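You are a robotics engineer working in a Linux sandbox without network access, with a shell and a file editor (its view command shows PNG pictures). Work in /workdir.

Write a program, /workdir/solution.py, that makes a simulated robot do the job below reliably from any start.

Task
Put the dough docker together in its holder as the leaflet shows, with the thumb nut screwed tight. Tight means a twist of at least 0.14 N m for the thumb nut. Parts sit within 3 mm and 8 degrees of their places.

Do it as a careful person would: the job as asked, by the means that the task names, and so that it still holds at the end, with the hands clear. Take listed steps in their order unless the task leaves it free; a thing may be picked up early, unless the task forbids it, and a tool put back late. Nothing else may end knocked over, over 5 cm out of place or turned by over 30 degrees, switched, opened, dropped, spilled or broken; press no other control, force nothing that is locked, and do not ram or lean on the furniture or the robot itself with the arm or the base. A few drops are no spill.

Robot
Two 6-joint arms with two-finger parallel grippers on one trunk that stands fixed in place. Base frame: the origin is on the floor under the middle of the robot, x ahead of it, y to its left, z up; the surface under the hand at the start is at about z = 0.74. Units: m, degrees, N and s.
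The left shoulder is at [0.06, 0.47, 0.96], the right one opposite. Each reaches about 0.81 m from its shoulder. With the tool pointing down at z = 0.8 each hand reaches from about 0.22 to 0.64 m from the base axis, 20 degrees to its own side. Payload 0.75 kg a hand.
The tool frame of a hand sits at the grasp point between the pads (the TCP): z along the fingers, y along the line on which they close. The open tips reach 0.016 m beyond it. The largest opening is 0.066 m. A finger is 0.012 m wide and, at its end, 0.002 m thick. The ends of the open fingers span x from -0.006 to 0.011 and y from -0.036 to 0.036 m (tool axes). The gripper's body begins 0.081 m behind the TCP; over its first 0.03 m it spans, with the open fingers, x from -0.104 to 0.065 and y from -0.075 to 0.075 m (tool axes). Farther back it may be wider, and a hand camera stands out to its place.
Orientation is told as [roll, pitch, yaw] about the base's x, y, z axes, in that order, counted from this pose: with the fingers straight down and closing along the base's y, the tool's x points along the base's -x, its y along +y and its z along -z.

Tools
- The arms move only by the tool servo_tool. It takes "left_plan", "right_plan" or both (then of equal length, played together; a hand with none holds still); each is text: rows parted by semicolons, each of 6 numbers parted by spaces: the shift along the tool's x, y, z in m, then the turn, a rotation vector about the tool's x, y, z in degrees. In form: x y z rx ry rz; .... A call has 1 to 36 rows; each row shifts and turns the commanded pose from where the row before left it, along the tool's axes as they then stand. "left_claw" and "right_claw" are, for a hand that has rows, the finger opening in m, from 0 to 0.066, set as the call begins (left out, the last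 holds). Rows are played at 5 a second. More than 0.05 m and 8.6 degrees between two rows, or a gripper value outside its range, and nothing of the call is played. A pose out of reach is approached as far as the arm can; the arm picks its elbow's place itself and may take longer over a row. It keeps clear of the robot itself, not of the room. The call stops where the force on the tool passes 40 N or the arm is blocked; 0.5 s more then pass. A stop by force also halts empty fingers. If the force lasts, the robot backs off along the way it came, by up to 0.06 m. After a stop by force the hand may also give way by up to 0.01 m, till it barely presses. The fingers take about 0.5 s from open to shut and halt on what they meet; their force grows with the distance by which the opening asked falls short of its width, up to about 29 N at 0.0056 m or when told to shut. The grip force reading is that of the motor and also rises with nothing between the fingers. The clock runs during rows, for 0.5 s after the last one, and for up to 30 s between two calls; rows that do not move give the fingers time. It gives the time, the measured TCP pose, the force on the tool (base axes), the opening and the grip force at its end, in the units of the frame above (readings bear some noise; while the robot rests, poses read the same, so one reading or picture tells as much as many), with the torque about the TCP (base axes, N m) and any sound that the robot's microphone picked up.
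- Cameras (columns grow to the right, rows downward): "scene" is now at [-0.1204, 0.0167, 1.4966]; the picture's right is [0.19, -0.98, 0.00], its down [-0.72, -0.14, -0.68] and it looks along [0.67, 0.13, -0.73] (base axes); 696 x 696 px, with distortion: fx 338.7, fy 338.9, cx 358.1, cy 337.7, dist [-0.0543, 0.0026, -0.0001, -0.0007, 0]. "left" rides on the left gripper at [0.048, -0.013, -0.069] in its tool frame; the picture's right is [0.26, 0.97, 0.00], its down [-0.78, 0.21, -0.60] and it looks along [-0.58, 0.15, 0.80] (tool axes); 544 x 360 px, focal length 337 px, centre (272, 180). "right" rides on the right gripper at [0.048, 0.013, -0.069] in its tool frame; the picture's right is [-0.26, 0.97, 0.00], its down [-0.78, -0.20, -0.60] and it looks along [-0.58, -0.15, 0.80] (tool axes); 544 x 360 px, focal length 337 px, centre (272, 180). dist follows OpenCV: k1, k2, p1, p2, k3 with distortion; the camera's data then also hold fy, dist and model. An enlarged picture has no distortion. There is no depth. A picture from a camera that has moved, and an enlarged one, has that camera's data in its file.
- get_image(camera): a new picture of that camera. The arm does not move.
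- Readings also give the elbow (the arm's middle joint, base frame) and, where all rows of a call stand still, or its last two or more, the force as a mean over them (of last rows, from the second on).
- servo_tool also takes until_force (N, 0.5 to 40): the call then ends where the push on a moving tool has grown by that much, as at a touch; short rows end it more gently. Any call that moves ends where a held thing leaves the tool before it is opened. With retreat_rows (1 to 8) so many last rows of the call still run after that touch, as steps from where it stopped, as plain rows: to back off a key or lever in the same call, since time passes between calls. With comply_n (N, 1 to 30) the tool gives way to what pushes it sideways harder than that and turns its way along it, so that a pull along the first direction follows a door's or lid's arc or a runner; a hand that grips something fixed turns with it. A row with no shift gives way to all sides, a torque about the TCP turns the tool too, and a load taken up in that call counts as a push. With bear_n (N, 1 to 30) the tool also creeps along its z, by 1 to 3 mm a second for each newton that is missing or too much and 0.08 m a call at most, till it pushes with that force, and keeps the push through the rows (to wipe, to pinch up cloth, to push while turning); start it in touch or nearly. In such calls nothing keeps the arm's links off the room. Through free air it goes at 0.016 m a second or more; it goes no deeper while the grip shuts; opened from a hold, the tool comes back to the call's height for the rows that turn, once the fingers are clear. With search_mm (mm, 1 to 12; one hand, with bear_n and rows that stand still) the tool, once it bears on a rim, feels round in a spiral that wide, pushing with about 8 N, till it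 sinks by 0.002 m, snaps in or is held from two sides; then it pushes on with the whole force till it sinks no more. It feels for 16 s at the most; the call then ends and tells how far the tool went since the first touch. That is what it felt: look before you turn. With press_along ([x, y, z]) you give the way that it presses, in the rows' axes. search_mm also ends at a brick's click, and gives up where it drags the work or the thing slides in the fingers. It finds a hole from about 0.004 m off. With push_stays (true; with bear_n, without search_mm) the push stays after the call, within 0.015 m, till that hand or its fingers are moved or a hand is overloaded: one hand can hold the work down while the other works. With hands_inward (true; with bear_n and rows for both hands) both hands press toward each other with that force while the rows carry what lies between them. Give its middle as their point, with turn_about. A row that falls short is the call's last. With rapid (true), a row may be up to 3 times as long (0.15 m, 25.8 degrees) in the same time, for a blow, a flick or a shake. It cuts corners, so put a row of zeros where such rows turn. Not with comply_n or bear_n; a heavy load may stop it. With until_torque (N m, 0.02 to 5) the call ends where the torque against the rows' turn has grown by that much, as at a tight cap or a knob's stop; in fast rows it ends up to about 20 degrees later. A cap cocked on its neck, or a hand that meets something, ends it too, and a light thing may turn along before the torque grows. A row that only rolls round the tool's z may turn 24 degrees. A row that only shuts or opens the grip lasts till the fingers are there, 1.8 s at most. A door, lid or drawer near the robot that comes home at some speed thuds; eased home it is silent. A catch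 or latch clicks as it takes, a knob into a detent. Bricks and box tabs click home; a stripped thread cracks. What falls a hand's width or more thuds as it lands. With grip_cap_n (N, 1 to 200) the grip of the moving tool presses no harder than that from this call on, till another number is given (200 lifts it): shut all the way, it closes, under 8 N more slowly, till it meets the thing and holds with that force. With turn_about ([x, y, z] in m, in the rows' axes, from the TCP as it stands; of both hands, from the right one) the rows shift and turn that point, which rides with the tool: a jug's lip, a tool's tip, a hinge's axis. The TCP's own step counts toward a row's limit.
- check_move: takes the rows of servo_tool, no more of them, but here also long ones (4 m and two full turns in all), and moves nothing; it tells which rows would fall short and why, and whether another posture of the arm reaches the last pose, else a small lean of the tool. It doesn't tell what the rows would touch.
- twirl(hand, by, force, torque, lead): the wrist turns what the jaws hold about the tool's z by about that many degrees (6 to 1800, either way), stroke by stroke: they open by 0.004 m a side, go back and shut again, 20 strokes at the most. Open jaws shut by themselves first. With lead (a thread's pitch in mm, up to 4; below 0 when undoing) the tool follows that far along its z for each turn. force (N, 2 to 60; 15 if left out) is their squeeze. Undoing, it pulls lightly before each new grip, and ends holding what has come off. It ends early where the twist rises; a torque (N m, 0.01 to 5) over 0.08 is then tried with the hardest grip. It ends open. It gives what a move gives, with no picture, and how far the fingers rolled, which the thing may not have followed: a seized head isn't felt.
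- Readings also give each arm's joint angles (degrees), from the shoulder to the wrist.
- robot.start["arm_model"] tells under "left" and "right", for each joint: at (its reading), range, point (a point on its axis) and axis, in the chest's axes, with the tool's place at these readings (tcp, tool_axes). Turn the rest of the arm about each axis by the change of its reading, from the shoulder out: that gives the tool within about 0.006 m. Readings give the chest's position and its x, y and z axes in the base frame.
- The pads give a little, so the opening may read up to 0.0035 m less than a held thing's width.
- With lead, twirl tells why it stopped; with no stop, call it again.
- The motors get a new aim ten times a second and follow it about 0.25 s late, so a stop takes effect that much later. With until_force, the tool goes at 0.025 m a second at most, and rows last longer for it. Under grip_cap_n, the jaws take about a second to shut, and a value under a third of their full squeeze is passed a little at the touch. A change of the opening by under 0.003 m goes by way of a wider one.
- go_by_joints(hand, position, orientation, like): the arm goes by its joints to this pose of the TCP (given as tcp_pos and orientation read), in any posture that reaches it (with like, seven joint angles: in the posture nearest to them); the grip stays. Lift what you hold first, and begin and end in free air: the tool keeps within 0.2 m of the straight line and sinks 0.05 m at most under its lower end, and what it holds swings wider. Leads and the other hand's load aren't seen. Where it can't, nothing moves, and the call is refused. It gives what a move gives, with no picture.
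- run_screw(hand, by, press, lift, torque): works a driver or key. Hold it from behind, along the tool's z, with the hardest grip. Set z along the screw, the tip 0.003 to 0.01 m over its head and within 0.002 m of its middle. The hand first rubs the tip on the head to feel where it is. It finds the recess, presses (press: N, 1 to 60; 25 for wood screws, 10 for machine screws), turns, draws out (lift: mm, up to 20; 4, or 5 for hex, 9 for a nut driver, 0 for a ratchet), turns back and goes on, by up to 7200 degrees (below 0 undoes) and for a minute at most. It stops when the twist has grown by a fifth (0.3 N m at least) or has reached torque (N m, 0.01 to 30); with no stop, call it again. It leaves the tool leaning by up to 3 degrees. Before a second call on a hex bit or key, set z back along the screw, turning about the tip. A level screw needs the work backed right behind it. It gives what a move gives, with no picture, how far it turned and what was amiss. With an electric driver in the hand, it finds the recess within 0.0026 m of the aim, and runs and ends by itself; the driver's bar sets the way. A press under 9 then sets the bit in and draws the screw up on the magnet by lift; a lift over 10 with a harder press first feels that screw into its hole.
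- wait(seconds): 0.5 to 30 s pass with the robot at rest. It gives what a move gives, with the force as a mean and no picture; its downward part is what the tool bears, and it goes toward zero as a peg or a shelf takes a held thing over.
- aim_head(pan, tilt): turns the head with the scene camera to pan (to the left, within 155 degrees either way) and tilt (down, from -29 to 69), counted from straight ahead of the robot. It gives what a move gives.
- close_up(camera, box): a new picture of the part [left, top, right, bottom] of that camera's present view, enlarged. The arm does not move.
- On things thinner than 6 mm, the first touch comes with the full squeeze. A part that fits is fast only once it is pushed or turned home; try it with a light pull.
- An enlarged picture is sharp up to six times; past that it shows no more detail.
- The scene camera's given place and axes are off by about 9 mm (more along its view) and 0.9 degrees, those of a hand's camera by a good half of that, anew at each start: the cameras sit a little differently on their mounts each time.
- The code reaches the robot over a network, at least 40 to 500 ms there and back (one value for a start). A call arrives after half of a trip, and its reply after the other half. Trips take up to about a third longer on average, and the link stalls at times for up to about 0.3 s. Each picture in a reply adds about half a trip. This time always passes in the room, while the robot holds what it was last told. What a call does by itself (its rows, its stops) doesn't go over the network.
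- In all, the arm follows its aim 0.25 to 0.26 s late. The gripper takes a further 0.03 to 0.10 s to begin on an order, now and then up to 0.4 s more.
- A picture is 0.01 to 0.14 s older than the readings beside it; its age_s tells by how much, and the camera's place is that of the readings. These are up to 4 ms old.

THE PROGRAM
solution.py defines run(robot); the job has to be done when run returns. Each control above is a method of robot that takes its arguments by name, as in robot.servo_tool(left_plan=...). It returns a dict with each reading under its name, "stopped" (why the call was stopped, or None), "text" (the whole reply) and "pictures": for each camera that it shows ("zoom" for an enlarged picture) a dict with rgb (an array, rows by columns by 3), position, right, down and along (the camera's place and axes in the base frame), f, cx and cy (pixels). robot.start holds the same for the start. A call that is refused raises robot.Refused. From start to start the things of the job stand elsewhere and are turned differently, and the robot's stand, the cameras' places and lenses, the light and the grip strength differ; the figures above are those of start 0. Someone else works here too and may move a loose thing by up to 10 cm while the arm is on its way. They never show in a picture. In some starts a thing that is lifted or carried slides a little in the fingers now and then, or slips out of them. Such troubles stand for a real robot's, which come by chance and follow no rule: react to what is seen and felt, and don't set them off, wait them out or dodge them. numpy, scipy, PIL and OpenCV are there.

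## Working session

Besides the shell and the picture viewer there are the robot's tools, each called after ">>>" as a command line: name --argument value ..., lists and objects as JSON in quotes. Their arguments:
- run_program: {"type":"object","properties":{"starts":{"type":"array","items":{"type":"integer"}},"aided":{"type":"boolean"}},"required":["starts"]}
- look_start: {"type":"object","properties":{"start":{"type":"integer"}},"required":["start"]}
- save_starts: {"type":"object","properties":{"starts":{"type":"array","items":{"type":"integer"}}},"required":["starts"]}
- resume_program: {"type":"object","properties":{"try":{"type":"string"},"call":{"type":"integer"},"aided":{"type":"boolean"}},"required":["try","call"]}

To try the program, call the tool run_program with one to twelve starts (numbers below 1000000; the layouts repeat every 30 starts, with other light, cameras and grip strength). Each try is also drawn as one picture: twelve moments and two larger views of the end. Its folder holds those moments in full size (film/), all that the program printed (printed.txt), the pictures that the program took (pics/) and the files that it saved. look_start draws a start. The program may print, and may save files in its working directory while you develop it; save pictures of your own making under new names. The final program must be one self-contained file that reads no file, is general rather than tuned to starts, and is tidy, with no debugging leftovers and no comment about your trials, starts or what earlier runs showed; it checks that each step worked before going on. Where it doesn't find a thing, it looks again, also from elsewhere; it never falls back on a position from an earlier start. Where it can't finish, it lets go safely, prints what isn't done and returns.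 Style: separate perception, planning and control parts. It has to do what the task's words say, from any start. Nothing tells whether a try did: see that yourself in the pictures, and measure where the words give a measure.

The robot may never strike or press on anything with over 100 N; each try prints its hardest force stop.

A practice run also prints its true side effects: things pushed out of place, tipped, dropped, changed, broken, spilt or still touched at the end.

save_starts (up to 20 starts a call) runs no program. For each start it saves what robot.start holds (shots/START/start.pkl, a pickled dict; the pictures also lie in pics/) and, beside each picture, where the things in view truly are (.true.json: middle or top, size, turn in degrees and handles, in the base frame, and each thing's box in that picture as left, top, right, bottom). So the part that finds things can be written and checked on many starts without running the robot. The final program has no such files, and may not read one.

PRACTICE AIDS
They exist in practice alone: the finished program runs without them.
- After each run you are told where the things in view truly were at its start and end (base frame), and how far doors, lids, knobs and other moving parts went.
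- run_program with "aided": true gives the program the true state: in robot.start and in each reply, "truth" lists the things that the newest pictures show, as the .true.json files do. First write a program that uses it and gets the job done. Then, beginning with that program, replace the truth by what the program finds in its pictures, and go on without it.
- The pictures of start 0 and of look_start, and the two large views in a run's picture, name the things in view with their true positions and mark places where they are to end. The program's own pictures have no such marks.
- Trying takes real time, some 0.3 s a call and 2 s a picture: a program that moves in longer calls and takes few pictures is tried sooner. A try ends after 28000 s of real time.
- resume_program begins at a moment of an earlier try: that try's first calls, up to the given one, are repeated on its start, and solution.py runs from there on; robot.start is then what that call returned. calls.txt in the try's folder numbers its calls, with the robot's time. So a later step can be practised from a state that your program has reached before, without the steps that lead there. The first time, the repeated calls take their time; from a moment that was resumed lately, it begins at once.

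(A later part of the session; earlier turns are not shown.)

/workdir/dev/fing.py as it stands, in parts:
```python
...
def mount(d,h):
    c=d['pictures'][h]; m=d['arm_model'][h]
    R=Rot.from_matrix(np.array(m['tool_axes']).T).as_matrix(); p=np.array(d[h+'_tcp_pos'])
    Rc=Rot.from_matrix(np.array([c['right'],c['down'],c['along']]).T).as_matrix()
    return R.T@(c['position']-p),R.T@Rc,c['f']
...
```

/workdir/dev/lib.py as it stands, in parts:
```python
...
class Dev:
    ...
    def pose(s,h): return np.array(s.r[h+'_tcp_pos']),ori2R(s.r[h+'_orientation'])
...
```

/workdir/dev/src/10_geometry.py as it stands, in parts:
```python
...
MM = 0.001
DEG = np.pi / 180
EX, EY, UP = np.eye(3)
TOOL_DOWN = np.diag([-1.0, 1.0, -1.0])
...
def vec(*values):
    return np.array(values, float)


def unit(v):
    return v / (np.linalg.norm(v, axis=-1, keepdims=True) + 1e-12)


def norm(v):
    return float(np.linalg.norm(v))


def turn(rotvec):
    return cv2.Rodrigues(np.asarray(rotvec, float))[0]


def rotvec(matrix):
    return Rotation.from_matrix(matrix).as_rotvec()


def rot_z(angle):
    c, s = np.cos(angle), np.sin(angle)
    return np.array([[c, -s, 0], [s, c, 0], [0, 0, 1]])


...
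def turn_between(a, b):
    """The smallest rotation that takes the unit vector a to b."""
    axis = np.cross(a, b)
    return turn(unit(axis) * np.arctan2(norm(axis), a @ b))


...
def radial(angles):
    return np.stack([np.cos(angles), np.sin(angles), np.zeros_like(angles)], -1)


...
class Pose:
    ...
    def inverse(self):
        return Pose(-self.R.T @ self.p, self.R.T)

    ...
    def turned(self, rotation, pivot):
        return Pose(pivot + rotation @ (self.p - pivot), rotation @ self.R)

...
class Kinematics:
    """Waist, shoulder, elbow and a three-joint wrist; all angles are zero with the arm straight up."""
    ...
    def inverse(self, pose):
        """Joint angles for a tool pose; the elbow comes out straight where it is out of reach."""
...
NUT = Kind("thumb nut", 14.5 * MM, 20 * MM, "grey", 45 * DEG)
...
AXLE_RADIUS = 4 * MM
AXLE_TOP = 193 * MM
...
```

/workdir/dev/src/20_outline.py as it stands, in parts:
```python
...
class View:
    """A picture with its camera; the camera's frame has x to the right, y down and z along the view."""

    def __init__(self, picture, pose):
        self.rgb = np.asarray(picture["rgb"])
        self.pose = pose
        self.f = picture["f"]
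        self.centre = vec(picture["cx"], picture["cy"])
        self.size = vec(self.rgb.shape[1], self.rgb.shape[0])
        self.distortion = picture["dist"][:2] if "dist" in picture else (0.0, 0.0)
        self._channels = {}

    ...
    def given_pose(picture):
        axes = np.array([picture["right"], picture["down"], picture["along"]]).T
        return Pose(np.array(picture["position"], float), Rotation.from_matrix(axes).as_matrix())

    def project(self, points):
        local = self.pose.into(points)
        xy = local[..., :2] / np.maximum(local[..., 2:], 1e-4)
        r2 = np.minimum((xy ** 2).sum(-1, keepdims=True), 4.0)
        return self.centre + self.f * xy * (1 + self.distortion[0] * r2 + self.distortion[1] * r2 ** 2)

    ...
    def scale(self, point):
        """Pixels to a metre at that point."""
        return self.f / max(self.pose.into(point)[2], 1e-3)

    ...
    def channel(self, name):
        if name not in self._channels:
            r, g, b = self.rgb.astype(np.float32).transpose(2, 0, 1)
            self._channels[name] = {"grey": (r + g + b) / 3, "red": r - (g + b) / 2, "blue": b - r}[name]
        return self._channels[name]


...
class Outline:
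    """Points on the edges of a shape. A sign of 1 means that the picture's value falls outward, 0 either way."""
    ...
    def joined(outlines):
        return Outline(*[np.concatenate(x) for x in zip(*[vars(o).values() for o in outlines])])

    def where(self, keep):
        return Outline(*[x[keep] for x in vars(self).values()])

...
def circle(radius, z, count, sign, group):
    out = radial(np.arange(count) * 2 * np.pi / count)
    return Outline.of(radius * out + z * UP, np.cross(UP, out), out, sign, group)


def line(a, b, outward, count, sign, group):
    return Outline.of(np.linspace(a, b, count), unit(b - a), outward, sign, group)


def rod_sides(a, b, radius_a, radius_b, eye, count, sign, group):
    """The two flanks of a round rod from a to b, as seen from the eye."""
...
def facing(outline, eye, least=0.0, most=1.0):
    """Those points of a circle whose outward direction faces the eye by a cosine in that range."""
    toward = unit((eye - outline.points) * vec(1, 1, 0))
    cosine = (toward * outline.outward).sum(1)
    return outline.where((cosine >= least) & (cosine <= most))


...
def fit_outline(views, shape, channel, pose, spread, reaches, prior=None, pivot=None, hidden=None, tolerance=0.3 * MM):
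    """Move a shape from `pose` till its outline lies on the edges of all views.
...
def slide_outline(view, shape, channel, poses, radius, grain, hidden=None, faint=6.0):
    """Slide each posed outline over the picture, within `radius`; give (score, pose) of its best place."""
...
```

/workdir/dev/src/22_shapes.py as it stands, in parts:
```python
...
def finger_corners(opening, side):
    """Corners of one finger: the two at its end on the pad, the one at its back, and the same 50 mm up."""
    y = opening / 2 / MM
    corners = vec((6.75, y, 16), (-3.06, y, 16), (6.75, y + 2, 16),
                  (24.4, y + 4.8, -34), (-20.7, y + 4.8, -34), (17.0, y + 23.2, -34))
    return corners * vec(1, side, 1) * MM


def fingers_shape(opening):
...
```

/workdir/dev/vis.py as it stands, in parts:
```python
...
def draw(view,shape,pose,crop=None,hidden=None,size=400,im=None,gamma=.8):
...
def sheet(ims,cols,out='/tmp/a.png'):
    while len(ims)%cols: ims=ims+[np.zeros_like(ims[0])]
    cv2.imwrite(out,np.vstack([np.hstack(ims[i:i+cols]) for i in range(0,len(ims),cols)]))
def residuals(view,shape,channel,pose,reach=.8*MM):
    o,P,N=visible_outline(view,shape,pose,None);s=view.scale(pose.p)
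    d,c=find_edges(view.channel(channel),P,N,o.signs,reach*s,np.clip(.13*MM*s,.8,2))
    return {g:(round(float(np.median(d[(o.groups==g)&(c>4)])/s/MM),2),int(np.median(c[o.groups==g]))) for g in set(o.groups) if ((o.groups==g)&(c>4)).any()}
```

View /tmp/a.png

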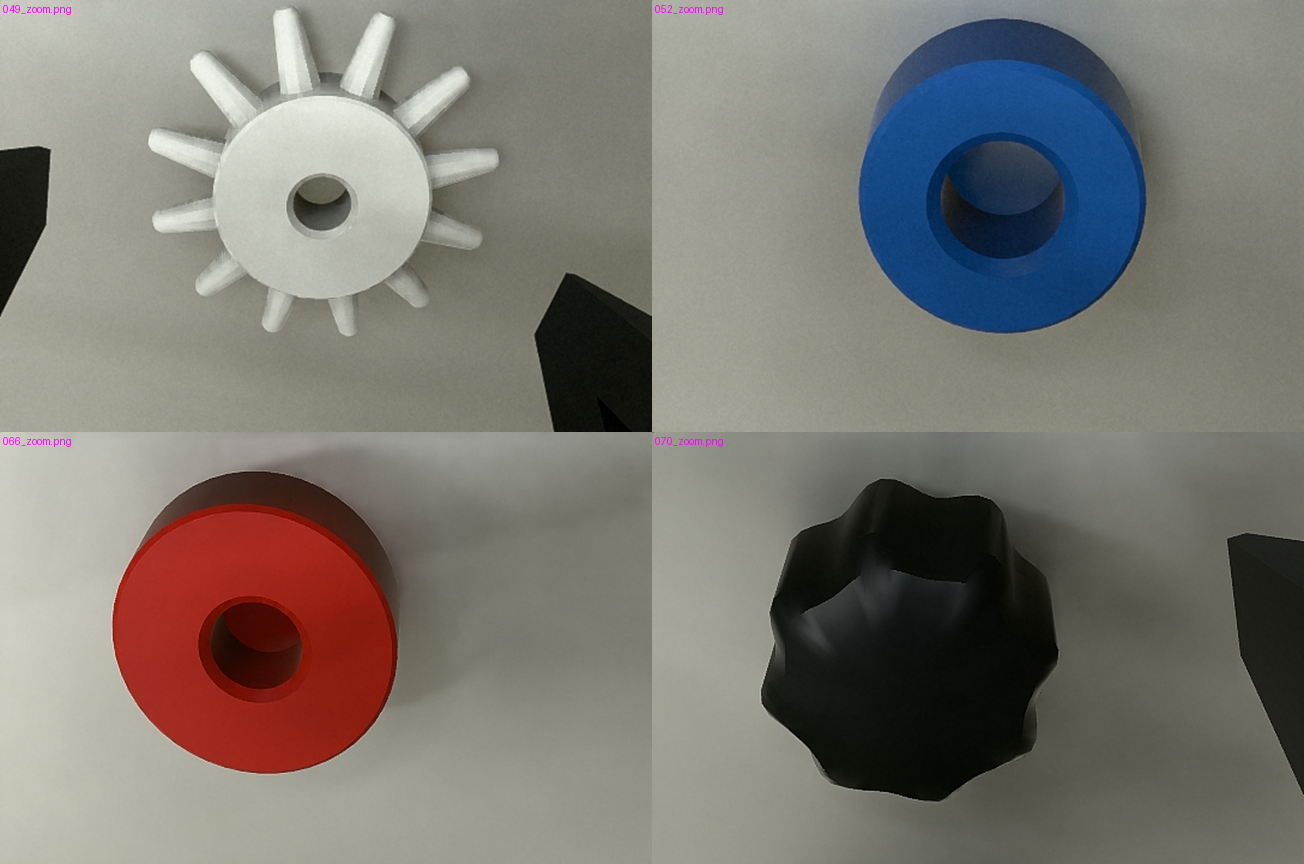

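```bash
cd /workdir && cat >> dev/src/22_shapes.py <<'E'


def nut_shape(eye):
    """The silhouette of the lobed knob: its top's far half and its foot's near half."""
    angles = np.arange(96) * 2 * np.pi / 96
    out = radial(angles)
    points = (NUT.radius - NUT_FLUTE * (1 - np.cos(8 * angles)) / 2)[:, None] * out
    tangents = unit(np.roll(points, -1, 0) - np.roll(points, 1, 0))
    toward = (unit((eye - points) * vec(1, 1, 0)) * out).sum(1)
    top = Outline.of(points + NUT.height / 2 * UP, tangents, out, -1, "rim")
    foot = Outline.of(points + (NUT.height / 2 - NUT_GRIP_HEIGHT) * UP, tangents, out, -1, "foot")
    return Outline.joined([top.where(toward < -0.15), foot.where(toward > 0.3)])


def axle_shape(bare):
    """The axle's tip, with so much of its length bare; the origin lies in the tip's face."""
    def shape(eye):
        shoulder = -AXLE_CONE * UP
        edges = [circle(AXLE_FACE_RADIUS, 0.0, 32, 0, "face"),
                 facing(circle(AXLE_RADIUS, -AXLE_CONE, 32, 0, "cone"), eye, 0.0)]
        if (eye[2] > np.hypot(eye[0], eye[1]) * AXLE_CONE / (AXLE_RADIUS - AXLE_FACE_RADIUS)):
            edges[1] = circle(AXLE_RADIUS, -AXLE_CONE, 32, 0, "cone")
        edges.append(rod_sides(shoulder - MM * UP, -min(bare, 0.04) * UP, AXLE_RADIUS, AXLE_RADIUS, eye, 14, 0, "flanks"))
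        return Outline.joined(edges)
    return shape


def box_edges(low, high, eye, spacing, group):
    """The far top edges and the near bottom edges of a dark box."""
    edges = []
    for axis, side in itertools.product((0, 1), (-1, 1)):
        outward = side * np.eye(3)[axis]
        a, b = low.copy(), high.copy()
        a[axis] = b[axis] = high[axis] if side > 0 else low[axis]
        a[2] = b[2] = low[2] if (eye - a) @ outward > 0 else high[2]
        edges.append(line(a + 0.08 * (b - a), b - 0.08 * (b - a), outward, int(norm(b - a) / spacing) + 2, -1, group))
    return Outline.joined(edges)


def holder_shape(eye):
    """The holder's plate with its screws, and the frame's handle; the origin is on the table under the axle."""
    edges = [box_edges(vec(-35, -35, 0.5) * MM, vec(194, 35, 8) * MM, eye, 5 * MM, "plate"),
             rod_sides(vec(95, 0, 108) * MM, vec(190, 0, 108) * MM, 13 * MM, 13 * MM, eye, 16, -1, "handle")]
    for u, v in itertools.product((-26.5, 185.5), (-27, 27)):
        screw = circle(3.3 * MM, 8.5 * MM, 12, 1, "screws")
        screw.points = screw.points + vec(u, v, 0) * MM
        edges.append(screw)
    return Outline.joined(edges)
E
cat >> dev/src/10_geometry.py <<'E'
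AXLE_FACE_RADIUS = 2.8 * MM
AXLE_CONE = 2 * MM
NUT_FLUTE = 1.6 * MM
NUT_GRIP_HEIGHT = 20 * MM
E
cat > dev/t1.py <<'E'
exec(open('/workdir/dev/vis.py').read())
run='runs/006_start0';L={e['n']:e for e in pickle.load(open(run+'/log.pkl','rb'))}
fp,X=pickle.load(open('dev/fing.pkl','rb'))
def tool(st,h='left'): return Pose(np.array(st[h+'_tcp_pos']),Rotation.from_euler('xyz',st[h+'_orientation'],degrees=True).as_matrix()@TOOL_DOWN)
H=Pose(vec(.4,.17,.74),rot_z(-90*DEG));ims=[]
def view(n):
    c=dict(L[n]['reply']['cams'].popitem()[1]);c['rgb']=cv2.imread(run+'/n%03d.png'%n)[...,::-1];g=View.given_pose(c);T=tool(L[n]['state'])
    m=T.inverse()@g;m=Pose(m.p+X[0][:3],turn(X[0][3:])@m.R);return View(c,T@m),T
def tip_shape(eye):
    o=axle_shape(.15)(eye-AXLE_TOP*UP);o.points=o.points+AXLE_TOP*UP;return o
for n in (14,17,25,28,31):
    v,T=view(n);z,_=view(n+1)
    s=slide_outline(z,axle_shape(.15),'grey',[Pose(H.p+AXLE_TOP*UP+d*z.pose.axis) for d in np.arange(-.015,.016,.005)],.02,.25*MM,faint=3)
    f=fit_outline([z],axle_shape(.15),'grey',s[0][1],[.003,.003,.005,.08,.08,.001],[MM,.6*MM,.4*MM,.4*MM],tolerance=.15*MM)
    print(n,np.round([a for a,b in s[:3]],2),f.pose.p,rotvec(f.pose.R)/DEG,f.groups,residuals(z,axle_shape(.15),'grey',f.pose,.4*MM))
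    ims.append(draw(z,axle_shape(.15),f.pose,size=300))
    h=Pose(f.pose.p-AXLE_TOP*UP,H.R)
    s=slide_outline(v,holder_shape,'grey',[Pose(h.p,rot_z(a*DEG)@h.R) for a in range(-6,7,2)],.03,1.5*MM)
    h2=h.turned(turn_between(-UP,unit(s[0][1].p-f.pose.p)),f.pose.p);h2=Pose(h2.p,h2.R@h.R.T@s[0][1].R)
    both=lambda e:Outline.joined([holder_shape(e),tip_shape(e)])
    g=fit_outline([v],both,'grey',h2,[.001,.001,.003,.08,.08,.08],[5*MM,3*MM,2*MM,MM,MM],pivot=f.pose.p)
    print('   holder',s[0][0],g.pose.out(AXLE_TOP*UP),rotvec(g.pose.R@H.R.T)/DEG,g.groups)
    ims.append(draw(v,both,g.pose,size=300))
sheet(ims[0::2]+ims[1::2],5)
E
python3 dev/t1.py
```

```text
14 [0.73 0.73 0.71] [0.4002 0.1719 0.9363] [-1.081  -1.1869 -0.0007] {'flanks': 0.9642857142857143, 'face': 0.71875, 'cone': 0.6875} {'flanks': (-0.0, 50), 'face': (0.09, 30), 'cone': (-0.06, 24)}
   holder 0.44520992413960364 [0.4006 0.1717 0.9356] [-0.6399  0.825   2.1085] {'screws': 0.3611111111111111, 'plate': 0.64, 'face': 0.65625, 'handle': 0.03125, 'cone': 0.84375, 'flanks': 1.0}
17 [0.79 0.78 0.75] [0.4009 0.1719 0.9342] [-2.3291 -1.3387 -0.0009] {'flanks': 0.6818181818181818, 'face': 1.0, 'cone': 0.375} {'flanks': (0.0, 33), 'face': (0.05, 31), 'cone': (-0.12, 36)}
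   holder 0.4394358484040336 [0.4009 0.1718 0.9341] [-1.7715 -0.6595 -9.88  ] {'flanks': 0.8928571428571429, 'face': 0.96875, 'handle': 0.23529411764705882, 'cone': 0.4375}
25 [0.78 0.78 0.76] [0.3994 0.1706 0.9358] [-0.1845  2.9859  0.    ] {'flanks': 1.0, 'face': 0.75, 'cone': 0.625} {'flanks': (-0.01, 128), 'face': (0.09, 40), 'cone': (-0.03, 111)}
   holder 0.5737673847109951 [0.3989 0.1707 0.9349] [-0.1682  1.1991  6.8762] {'screws': 0.2777777777777778, 'plate': 0.19672131147540983, 'face': 0.46875, 'handle': 0.2222222222222222, 'cone': 0.84375, 'flanks': 1.0}
28 [0.75 0.75 0.72] [0.3992 0.1713 0.9336] [-0.7615  1.7058 -0.0004] {'flanks': 1.0, 'face': 0.28125, 'cone': 0.90625} {'flanks': (0.0, 109), 'face': (0.16, 55), 'cone': (-0.01, 127)}
   holder 0.7436015769889731 [0.3991 0.1712 0.9333] [-1.0988  1.1073  2.1094] {'screws': 0.4166666666666667, 'plate': 0.6774193548387096, 'face': 1.0, 'handle': 0.2727272727272727, 'cone': 0.90625, 'flanks': 0.75}
31 [0.76 0.69 0.67] [0.3987 0.1698 0.9166] [ 1.1632  0.0805 -0.0007] {'flanks': 0.6785714285714286, 'face': 0.34375, 'cone': 0.5625} {'flanks': (0.01, 85), 'face': (0.11, 5), 'cone': (-0.01, 73)}
   holder 0.5663467107525069 [0.3994 0.1712 0.9219] [-4.748   0.7145  1.8457] {'screws': 0.14583333333333334, 'plate': 0.49206349206349204, 'face': 0.65625, 'handle': 0.42857142857142855, 'cone': 0.6875, 'flanks': 0.8571428571428571}
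```

View /tmp/a.png

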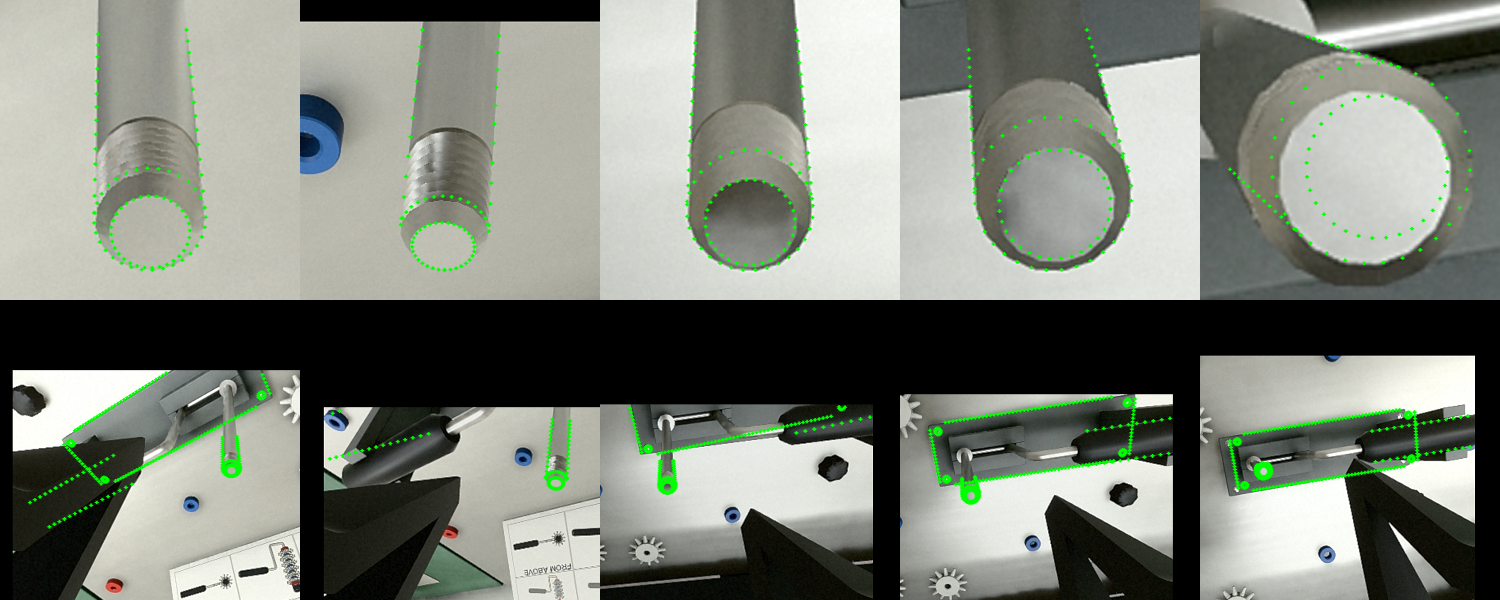

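```bash
cd /workdir && sed -i 's/^AXLE_FACE_RADIUS = 2.8/AXLE_FACE_RADIUS = 2.9/' dev/src/10_geometry.py && cat runs/006_start0/pics/015_left.json runs/006_start0/pics/016_zoom.json; echo; head -12 runs/006_start0/calls.txt; python3 - <<'E'
import pickle
s=pickle.load(open('/workdir/shots/0/start.pkl','rb'))
print({k:(v if k not in('pictures','text','truth') else '') for k,v in s.items()})
print({k:v for k,v in s['pictures']['left'].items() if k!='rgb'})
E
```

```text
{"position": [0.3495, 0.1945, 1.0376], "right": [0.4255, 0.9049, -0.0047], "down": [0.7284, -0.3394, 0.5952], "along": [0.537, -0.2567, -0.8036], "f": 336.8, "cx": 272.0, "cy": 180.0, "age_s": 0.04}{"position": [0.3496, 0.1945, 1.0376], "right": [0.4255, 0.9049, -0.0048], "down": [0.7283, -0.3394, 0.5953], "along": [0.5371, -0.2567, -0.8035], "f": 1221.5, "cx": 235.7, "cy": 428.4, "age_s": 0.03}
1 2.6 s servo_tool
2 5.1 s servo_tool
3 6.3 s aim_head
4 6.3 s get_image
5 6.5 s close_up
6 6.6 s close_up
7 6.7 s close_up
8 6.8 s close_up
9 6.9 s close_up
10 7.0 s close_up
11 7.2 s close_up
12 9.4 s servo_tool
{'stopped': None, 'text': '', 'time': 0.0, 'left_tcp_pos': [0.3018, 0.1854, 1.0776], 'left_orientation': [0.5, 0.4, 0.0], 'left_force': [-0.2, 0.3, 0.0], 'left_torque': [-0.01, -0.02, 0.01], 'left_width': 0.0659, 'left_gripper_force': 0.1, 'left_joint angles': [49.6, 3.3, 0.0, 82.7, 0.1, 94.7, 49.5], 'left_elbow': [0.1101, 0.4119, 1.2557], 'right_tcp_pos': [0.3312, -0.1243, 1.0468], 'right_orientation': [-0.6, 0.5, 0.0], 'right_force': [1.1, -0.2, -0.7], 'right_torque': [0.01, -0.02, 0.03], 'right_width': 0.0659, 'right_gripper_force': 0.0, 'right_joint angles': [51.8, 16.5, 0.0, 70.4, 0.0, 93.8, 51.8], 'right_elbow': [0.1479, -0.3581, 1.231], 'chest position': [-0.0001, -0.0, 0.9599], 'chest axes': [[1.0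, 0.0, 0.0], [0.0, 1.0, 0.0], [0.0, 0.0, 1.0]], 'head pan, tilt': [10.9, 47.2], 'pictures': '', 'arm_model': {'left': {'at': [49.61, 3.29, 0.0, 82.67, 0.06, 94.7, 49.53], 'range': [[-175.0, 175.0], [-104.0, 70.0], [0.0, 0.0], [2.0, 178.0], [-175.0, 175.0], [-105.0, 126.0], [-175.0, 175.0]], 'point': [[0.06, 0.47, -0.048], [0.06, 0.47, 0.0], [0.06, 0.47, 0.0], [0.1097, 0.4116, 0.2961], [0.239, 0.2596, 0.3102], [0.3036, 0.1837, 0.3172], [0.3027, 0.1845, 0.2125]], 'axis': [[0.0, 0.0, -1.0], [0.7617, 0.648, 0.0], [0.0, 0.0, 0.0], [0.7617, 0.648, 0.0], [-0.6464, 0.7598, -0.0704], [0.7617, 0.6479, -0.0011], [0.0084, -0.0082, 0.9999]], 'slides': [False, False, False, False, False, False, False], 'tcp': [0.302, 0.1853, 0.1175], 'tool_axes': [[-1.0, 0.0007, 0.0076], [0.0008, 1.0, 0.0081], [-0.0076, 0.0082, -0.9999]]}, 'right': {'at': [51.84, 16.54, 0.0, 70.41, 0.05, 93.84, 51.75], 'range': [[-175.0, 175.0], [-104.0, 70.0], [0.0, 0.0], [2.0, 178.0], [-175.0, 175.0], [-105.0, 126.0], [-175.0, 175.0]], 'point': [[0.06, -0.47, -0.0481], [0.06, -0.47, 0.0], [0.06, -0.47, 0.0], [0.148, -0.3579, 0.2706], [0.2714, -0.2009, 0.2813], [0.3331, -0.1224, 0.2866], [0.3321, -0.1235, 0.1818]], 'axis': [[0.0, 0.0, 1.0], [-0.7863, 0.6178, 0.0], [0.0, 0.0, 0.0], [-0.7863, 0.6178, 0.0], [0.6169, 0.7852, 0.0531], [-0.7864, 0.6178, 0.0009], [-0.0092, -0.0103, -0.9999]], 'slides': [False, False, False, False, False, False, False], 'tcp': [0.3313, -0.1244, 0.0868], 'tool_axes': [[-1.0, -0.0008, 0.0084], [-0.0009, 0.9999, -0.0103], [-0.0084, -0.0103, -0.9999]]}}}
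{'position': array([0.2549, 0.1715, 1.147 ]), 'right': array([-0.2546,  0.967 ,  0.0097]), 'down': array([0.7807, 0.1996, 0.5921]), 'along': array([ 0.5706,  0.1584, -0.8058]), 'f': 336.8, 'cx': 272.0, 'cy': 180.0, 'age_s': 0.047}
```

```bash
cd /workdir && cat > dev/src/50_control.py <<'E'


# ======================================================================================
# Control: the link to the robot and the motion of one arm
# ======================================================================================

class Trouble(Exception):
    """A step did not work out."""


class Link:
    """The robot's controls and its latest readings."""

    def __init__(self, robot):
        self.robot = robot
        self.start = self.readings = robot.start

    def order(self, control, **arguments):
        reply = getattr(self.robot, control)(**arguments)
        if "left_tcp_pos" in reply:
            self.readings = reply
        return reply


class Arm:
    """Moves one arm. A joint's friction makes it trail its command, so the command is sent that far ahead."""

    ROW_SHIFT, ROW_TURN, ROWS_A_CALL = 0.045, 8 * DEG, 36
    NOTICEABLE = vec(0.025, 0.025, 0.035, 0.08, 0.06, 0.15) * DEG

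    def __init__(self, link, hand):
        self.link, self.hand = link, hand
        self.kinematics = Kinematics(link.start["arm_model"][hand], vec(*link.start["chest position"]))
        self.command = self.joints
        self.direction = np.zeros(6)
        self.extra_lag = np.zeros(6)

    def reading(self, name):
        return self.link.readings[f"{self.hand}_{name}"]

    @property
    def pose(self):
        orientation = Rotation.from_euler("xyz", self.reading("orientation"), degrees=True).as_matrix()
        return Pose(vec(*self.reading("tcp_pos")), orientation @ TOOL_DOWN)

    @property
    def joints(self):
        return self.kinematics.inverse(self.pose)

    @property
    def opening(self):
        return self.reading("width")

    def lag(self, q, direction):
        reach = norm((self.kinematics.forward(q).p - self.kinematics.shoulder)[:2])
        forward = vec(0.17, -0.2, 0.25, 0.2, 0.15, 0.2)
        backward = vec(-0.17, -0.3 - 4.45 * reach, -0.55, -0.2, -0.45, -0.2)
        return ((forward + backward) + direction * (forward - backward)) / 2 * DEG

    def synchronise(self):
        """Give the arm an absolute command where it stands, so that the command is known."""
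        self.command = self.joints + self.lag(self.joints, 0)
        self.direction, self.extra_lag = np.zeros(6), np.zeros(6)
        pose = self.kinematics.forward(self.command)
        orientation = Rotation.from_matrix(pose.R @ TOOL_DOWN).as_euler("xyz", degrees=True)
        self.link.order("go_by_joints", hand=self.hand, position=pose.p.tolist(), orientation=orientation.tolist())

    def play(self, commands, opening=None, rest=0, **options):
        """Send joint commands, one a row, as steps of the tool."""
        poses = [self.kinematics.forward(self.command)]
        for q in commands:
            last, pose = poses[-1], self.kinematics.forward(q)
            count = int(max(norm(pose.p - last.p) / self.ROW_SHIFT, norm(rotvec(last.R.T @ pose.R)) / self.ROW_TURN)) + 1
            poses += [last.toward(pose, (k + 1) / count) for k in range(count)]
            self.command = q
        steps = [a.inverse() @ b for a, b in zip(poses, poses[1:])]
        rows = [" ".join(f"{x:.6f}" for x in (*s.p, *rotvec(s.R) / DEG)) for s in steps] + ["0 0 0 0 0 0"] * rest
        if opening is not None:
            options[f"{self.hand}_claw"] = float(np.clip(opening, 0, FULL_OPENING))
        for first in range(0, len(rows), self.ROWS_A_CALL):
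            options[f"{self.hand}_plan"] = ";".join(rows[first:first + self.ROWS_A_CALL])
            stopped = self.link.order("servo_tool", **options)["stopped"]
            if stopped:
                self.command = self.joints + self.lag(self.joints, 0)
                raise Trouble(f"the {self.hand} arm was stopped: {stopped}")

    def follow(self, path, **options):
        """Take the joints through the path's angles."""
        q, commands = self.joints, []
        for target in path:
            moves = np.abs(target - q) > self.NOTICEABLE
            direction = np.where(moves, np.sign(target - q), self.direction)
            self.extra_lag = np.where(direction == self.direction, self.extra_lag, 0)
            if not commands and len(path) > 1 and (direction != self.direction).any():
                commands.append(q + self.lag(q, direction) + self.extra_lag)
            self.direction, q = direction, np.where(moves, target, q)
            commands.append(q + self.lag(q, direction) + self.extra_lag)
        self.play(commands, **options)
        self.extra_lag = np.clip(self.command - self.joints - self.lag(self.joints, self.direction), -0.3 * DEG, 0.3 * DEG)

    def go_straight(self, pose, speed=0.1, **options):
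        start = self.pose
        length = max(norm(pose.p - start.p), 0.15 * norm(rotvec(start.R.T @ pose.R)))
        shares = eased(int(length / speed * 5) + 1)
        self.follow([self.kinematics.inverse(start.toward(pose, s)) for s in shares], **options)

    def settle(self, pose, tolerance=0.6 * MM, tries=3, speed=0.08, **options):
        """Go straight to the pose and correct till the tool stands within the tolerance of it."""
        for _ in range(tries):
            self.go_straight(pose, speed, rest=1, **options)
            if norm(self.pose.p - pose.p) < tolerance:
                return True
        return False

    def grip(self, opening, force=None, rest=4):
        self.play([], opening=opening, rest=rest, **({} if force is None else {"grip_cap_n": force}))


def eased(count):
    """Shares of a way, row by row, with a gentle start and end."""
    t = np.arange(1, count + 1) / count
    return (t + t * t * (3 - 2 * t)) / 2
E
cat > dev/src/24_cameras.py <<'E'


# ---- The cameras ---------------------------------------------------------------------

def zoom_box(view, pixel, half):
    """A box of the picture's shape that holds `half` pixels to each side of the pixel, as far as it can."""
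    size = view.size * np.clip(2 * half / view.size[1], 1 / 6, 1)
    corner = np.clip(pixel - size / 2, 0, view.size - size)
    return [int(round(x)) for x in (*corner, *(corner + size))]


class HandCamera:
    """Places in its views are as the arm's readings have them, so they are exact relative to the fingers."""

    def __init__(self, link, arm):
        self.link, self.arm = link, arm
        self.lens = link.start["pictures"][arm.hand]
        self.given_mount = self.mount = arm.pose.inverse() @ View.given_pose(self.lens)

    def _view(self, picture):
        view = View(picture, View.given_pose(picture) @ self.given_mount.inverse() @ self.mount)
        view.tool, view.opening = view.pose @ self.mount.inverse(), self.arm.opening
        return view

    def outlook(self, tool):
        """The camera's geometry with the tool at that pose."""
        return View(self.lens, tool @ self.mount)

    def whole(self):
        return self._view(self.link.order("get_image", camera=self.arm.hand)["pictures"][self.arm.hand])

    def close(self, point, radius):
        outlook = self.outlook(self.arm.pose)
        box = zoom_box(outlook, outlook.project(point), radius * outlook.scale(point))
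        return self._view(self.link.order("close_up", camera=self.arm.hand, box=box)["pictures"]["zoom"])

    def calibrate(self):
        """Find where the camera sits on the hand from the outline of the open fingers."""
        view = self.whole()
        view.pose = self.given_mount
        shape = fingers_shape(view.opening)
        guesses = [Pose(depth * view.pose.axis) for depth in np.arange(-12, 13, 3) * MM]
        _, guess = slide_outline(view, shape, "shade", guesses, 14 * MM, 0.4 * MM)[0]
        fit = fit_outline([view], shape, "shade", guess, [6 * MM] * 3 + [0.006] * 3, vec(3, 2, 1, 0.7, 0.7) * MM,
                          prior=Pose(np.zeros(3)), pivot=view.pose.p, tolerance=0.15 * MM)
        self.mount = fit.pose.inverse() @ self.given_mount
        return fit.support > 0.75


def behind_fingers(view, pixels):
    """Which pixels of a hand camera's view the fingers cover."""
    covered = np.zeros(len(pixels), bool)
    for side in (1, -1):
        corners = view.project(view.tool.out(finger_corners(view.opening, side)))
        covered |= inside_hull(corners, pixels, 0.4 * MM * view.scale(view.tool.p))
    return covered


def inside_hull(corners, pixels, margin=0.0):
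    hull = cv2.convexHull(corners.astype(np.float32), clockwise=False)[:, 0]
    along = unit(np.roll(hull, -1, 0) - hull)
    off = pixels[:, None] - hull
    return (along[:, 0] * off[..., 1] - along[:, 1] * off[..., 0] > -margin).all(1)
E
python3 - <<'E'
import re
p='/workdir/dev/src/20_outline.py';s=open(p).read()
s=s.replace('''            self._channels[name] = {"grey": (r + g + b) / 3, "red": r - (g + b) / 2, "blue": b - r}[name]
''','''            self._channels[name] = self.CHANNELS[name](r, g, b)
''').replace('''    def __init__(self, picture, pose):
        self.rgb''','''    CHANNELS = {"grey": lambda r, g, b: (r + g + b) / 3,
                "shade": lambda r, g, b: 80 * np.log(np.maximum(np.maximum(r, g), b) + 25),
                "red": lambda r, g, b: r - (g + b) / 2,
                "blue": lambda r, g, b: b - r}

    def __init__(self, picture, pose):
        self.rgb''')
open(p,'w').write(s)
E
cat > dev/t2.py <<'E'
exec(open('/workdir/dev/vis.py').read())
fp,X=pickle.load(open('dev/fing.pkl','rb'));ims=[]
import time
for s in range(20):
    S=pickle.load(open(f'shots/{s}/start.pkl','rb'))
    class Rb:
        start=S
        def get_image(self,camera): return {'pictures':S['pictures']}
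    l=Link(Rb())
    for k,h in enumerate(HANDS):
        t=time.time();c=HandCamera(l,Arm(l,h));ok=c.calibrate();x=X[2*s+k]
        print(s,h,ok,np.round((c.mount.p-c.given_mount.p)/MM,1),np.round(x[:3]/MM,1),np.round(rotvec(c.mount.R@c.given_mount.R.T)*1e3),np.round(x[3:]*1e3),round(time.time()-t,2))
E
python3 dev/t2.py
```

```text
0 left True [ 0.9 -0.4 -6.5] [ 0.9 -0.4 -6.6] [-5. -0.  3.] [-6. -0.  4.] 0.14
0 right True [-1.1  8.5 -1.9] [-1.   8.5 -1.7] [-1. -4.  2.] [-0. -6.  1.] 0.14
1 left True [ 4.1 -5.8 -8.1] [ 4.4 -6.  -8.1] [ 3. -2. -6.] [ 1. -7. -7.] 0.14
1 right True [ 1.3 -1.6  4. ] [ 1.3 -1.9  3.6] [-3.  2. -2.] [-6.  3. -4.] 0.14
2 left True [ 1.  -3.8 -6.1] [ 1.  -4.1 -6. ] [ 0. -1. -6.] [-3. -2. -7.] 0.13
2 right True [-8.  -2.8  3. ] [-8.1 -2.6  3.1] [ 4. -1. -5.] [ 6. -1. -5.] 0.15
3 left True [-7.2 -3.9 -3. ] [-7.1 -3.8 -3.4] [ 4.  2. -5.] [ 5.  2. -5.] 0.14
3 right True [ 4.9  1.9 -1.9] [ 4.8  1.3 -2.6] [-2.  1. -0.] [-7.  5. -4.] 0.15
4 left True [-3.7  3.1  6.3] [-3.9  3.2  6. ] [0. 4. 0.] [0. 7. 2.] 0.15
4 right True [ 1.8 -2.9  3.8] [ 1.7 -3.2  3.4] [-7. -0.  4.] [-10.   2.   2.] 0.15
5 left True [ 2.3 -3.1  4.2] [ 1.9 -3.4  3.9] [-6.  3.  4.] [-8.  6.  2.] 0.15
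5 right True [-3.4 -0.4 -4.5] [-3.3 -0.9 -4.9] [-4. -2. -4.] [-8. -3. -7.] 0.14
6 left True [1.2 7.4 4. ] [1.  7.4 3.8] [-2.  2.  3.] [-2.  5.  3.] 0.15
6 right True [ 0.1 -3.9  4.2] [-0.  -3.6  3.9] [1. 1. 4.] [3. 3. 6.] 0.15
7 left True [-1.4 -2.6 -5.8] [-1.1 -3.  -5.6] [-2. -5. -1.] [ -6. -10.  -3.] 0.14
7 right True [ 1.5  2.3 -1.4] [ 1.3  2.9 -1.5] [ 5.  2. -0.] [9. 4. 3.] 0.14
8 left True [  6.4  -4.5 -12. ] [ 4.8 -1.2 -5.8] [-1. -0. -4.] [-8. -2. 17.] 0.14
8 right True [ 7.2  1.7 -8.4] [ 7.   1.  -8.8] [-1.  3. -2.] [-7.  7. -5.] 0.14
9 left True [ 0.7 -1.2 -1.6] [ 0.9 -1.7 -1.3] [-3. -8. -2.] [ -6. -12.  -5.] 0.15
9 right True [ 7.1  4.3 -6.5] [ 7.2  4.3 -6.5] [-1. -0.  2.] [-1. -1.  3.] 0.14
10 left True [ 0.9  2.  -2.5] [ 1.   2.1 -2.7] [ 3. -1. -3.] [ 4. -2. -3.] 0.14
10 right True [-5.6  3.4 -0.4] [-5.6  3.9 -0.3] [3. 1. 4.] [ 8. -0.  7.] 0.13
11 left True [ 2.2  0.1 -7.1] [ 2.3 -0.3 -7.4] [-6. -3.  3.] [-8. -5.  1.] 0.12
11 right True [ 4.7  1.9 -7.4] [ 4.4  2.2 -7.6] [1. 5. 4.] [3. 9. 6.] 0.12
12 left True [-5.   4.1  1.7] [-5.   4.1  1.7] [ 4. -1. -7.] [ 4. -1. -7.] 0.12
12 right True [ 0.1 -2.8  1. ] [ 0.  -2.9  0.7] [-2.  5.  3.] [-2.  6.  1.] 0.12
13 left False [-11.3   4.7   3.4] [-12.2   6.3   6.5] [ 7.  0. -9.] [ 6.  1. -3.] 0.12
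13 right True [ 3.9  4.6 -3.8] [ 4.   4.7 -3.8] [ 1. -1. -0.] [ 1. -3.  1.] 0.12
14 left True [-10.4  10.9   9.9] [ 2.  12.1 -6.6] [-2. -9. -6.] [ 20. -33.  97.] 0.15
14 right True [-3.1  0.4  1.7] [-3.2  0.6  1.6] [ 2.  1. -3.] [ 4.  2. -2.] 0.13
15 left True [-2.6  3.7  1.1] [-2.8  3.8  0.9] [-1.  0. -2.] [-1.  3. -2.] 0.15
15 right True [ 4.4 10.8 -1.7] [ 4.6 10.9 -1.6] [ 1. -2. -2.] [ 2. -6. -2.] 0.15
16 left True [ 0.  -4.2 -0.8] [-0.1 -4.5 -1.2] [-1.  3.  3.] [-4.  5.  2.] 0.17
16 right True [-4.8  0.1  1.9] [-4.8 -0.1  1.5] [ 0.  1. -1.] [-2.  1. -3.] 0.16
17 left True [ 5.2  1.3 -4.5] [ 5.1  0.7 -4.5] [-4. -1. -4.] [-9. -0. -7.] 0.12
17 right True [-0.  -4.4  3.7] [-0.2 -4.2  3.4] [-3.  1.  6.] [-1.  3.  6.] 0.11
18 left True [-0.3 -1.7 -1.9] [-0.2 -1.6 -2. ] [ 7. -3. -5.] [ 9. -4. -5.] 0.1
18 right True [ 0.4  2.2 -0.9] [ 0.5  2.2 -1. ] [ 1. -4. -1.] [ 1. -6. -1.] 0.11
19 left True [ 1.5 -0.1 -2.4] [ 1.2 -0.4 -2.6] [-5.  3.  3.] [-7.  7.  1.] 0.14
19 right True [-4.6  1.   0.4] [-4.7  1.   0.5] [-5. -1.  9.] [-5. -0.  9.] 0.13
```

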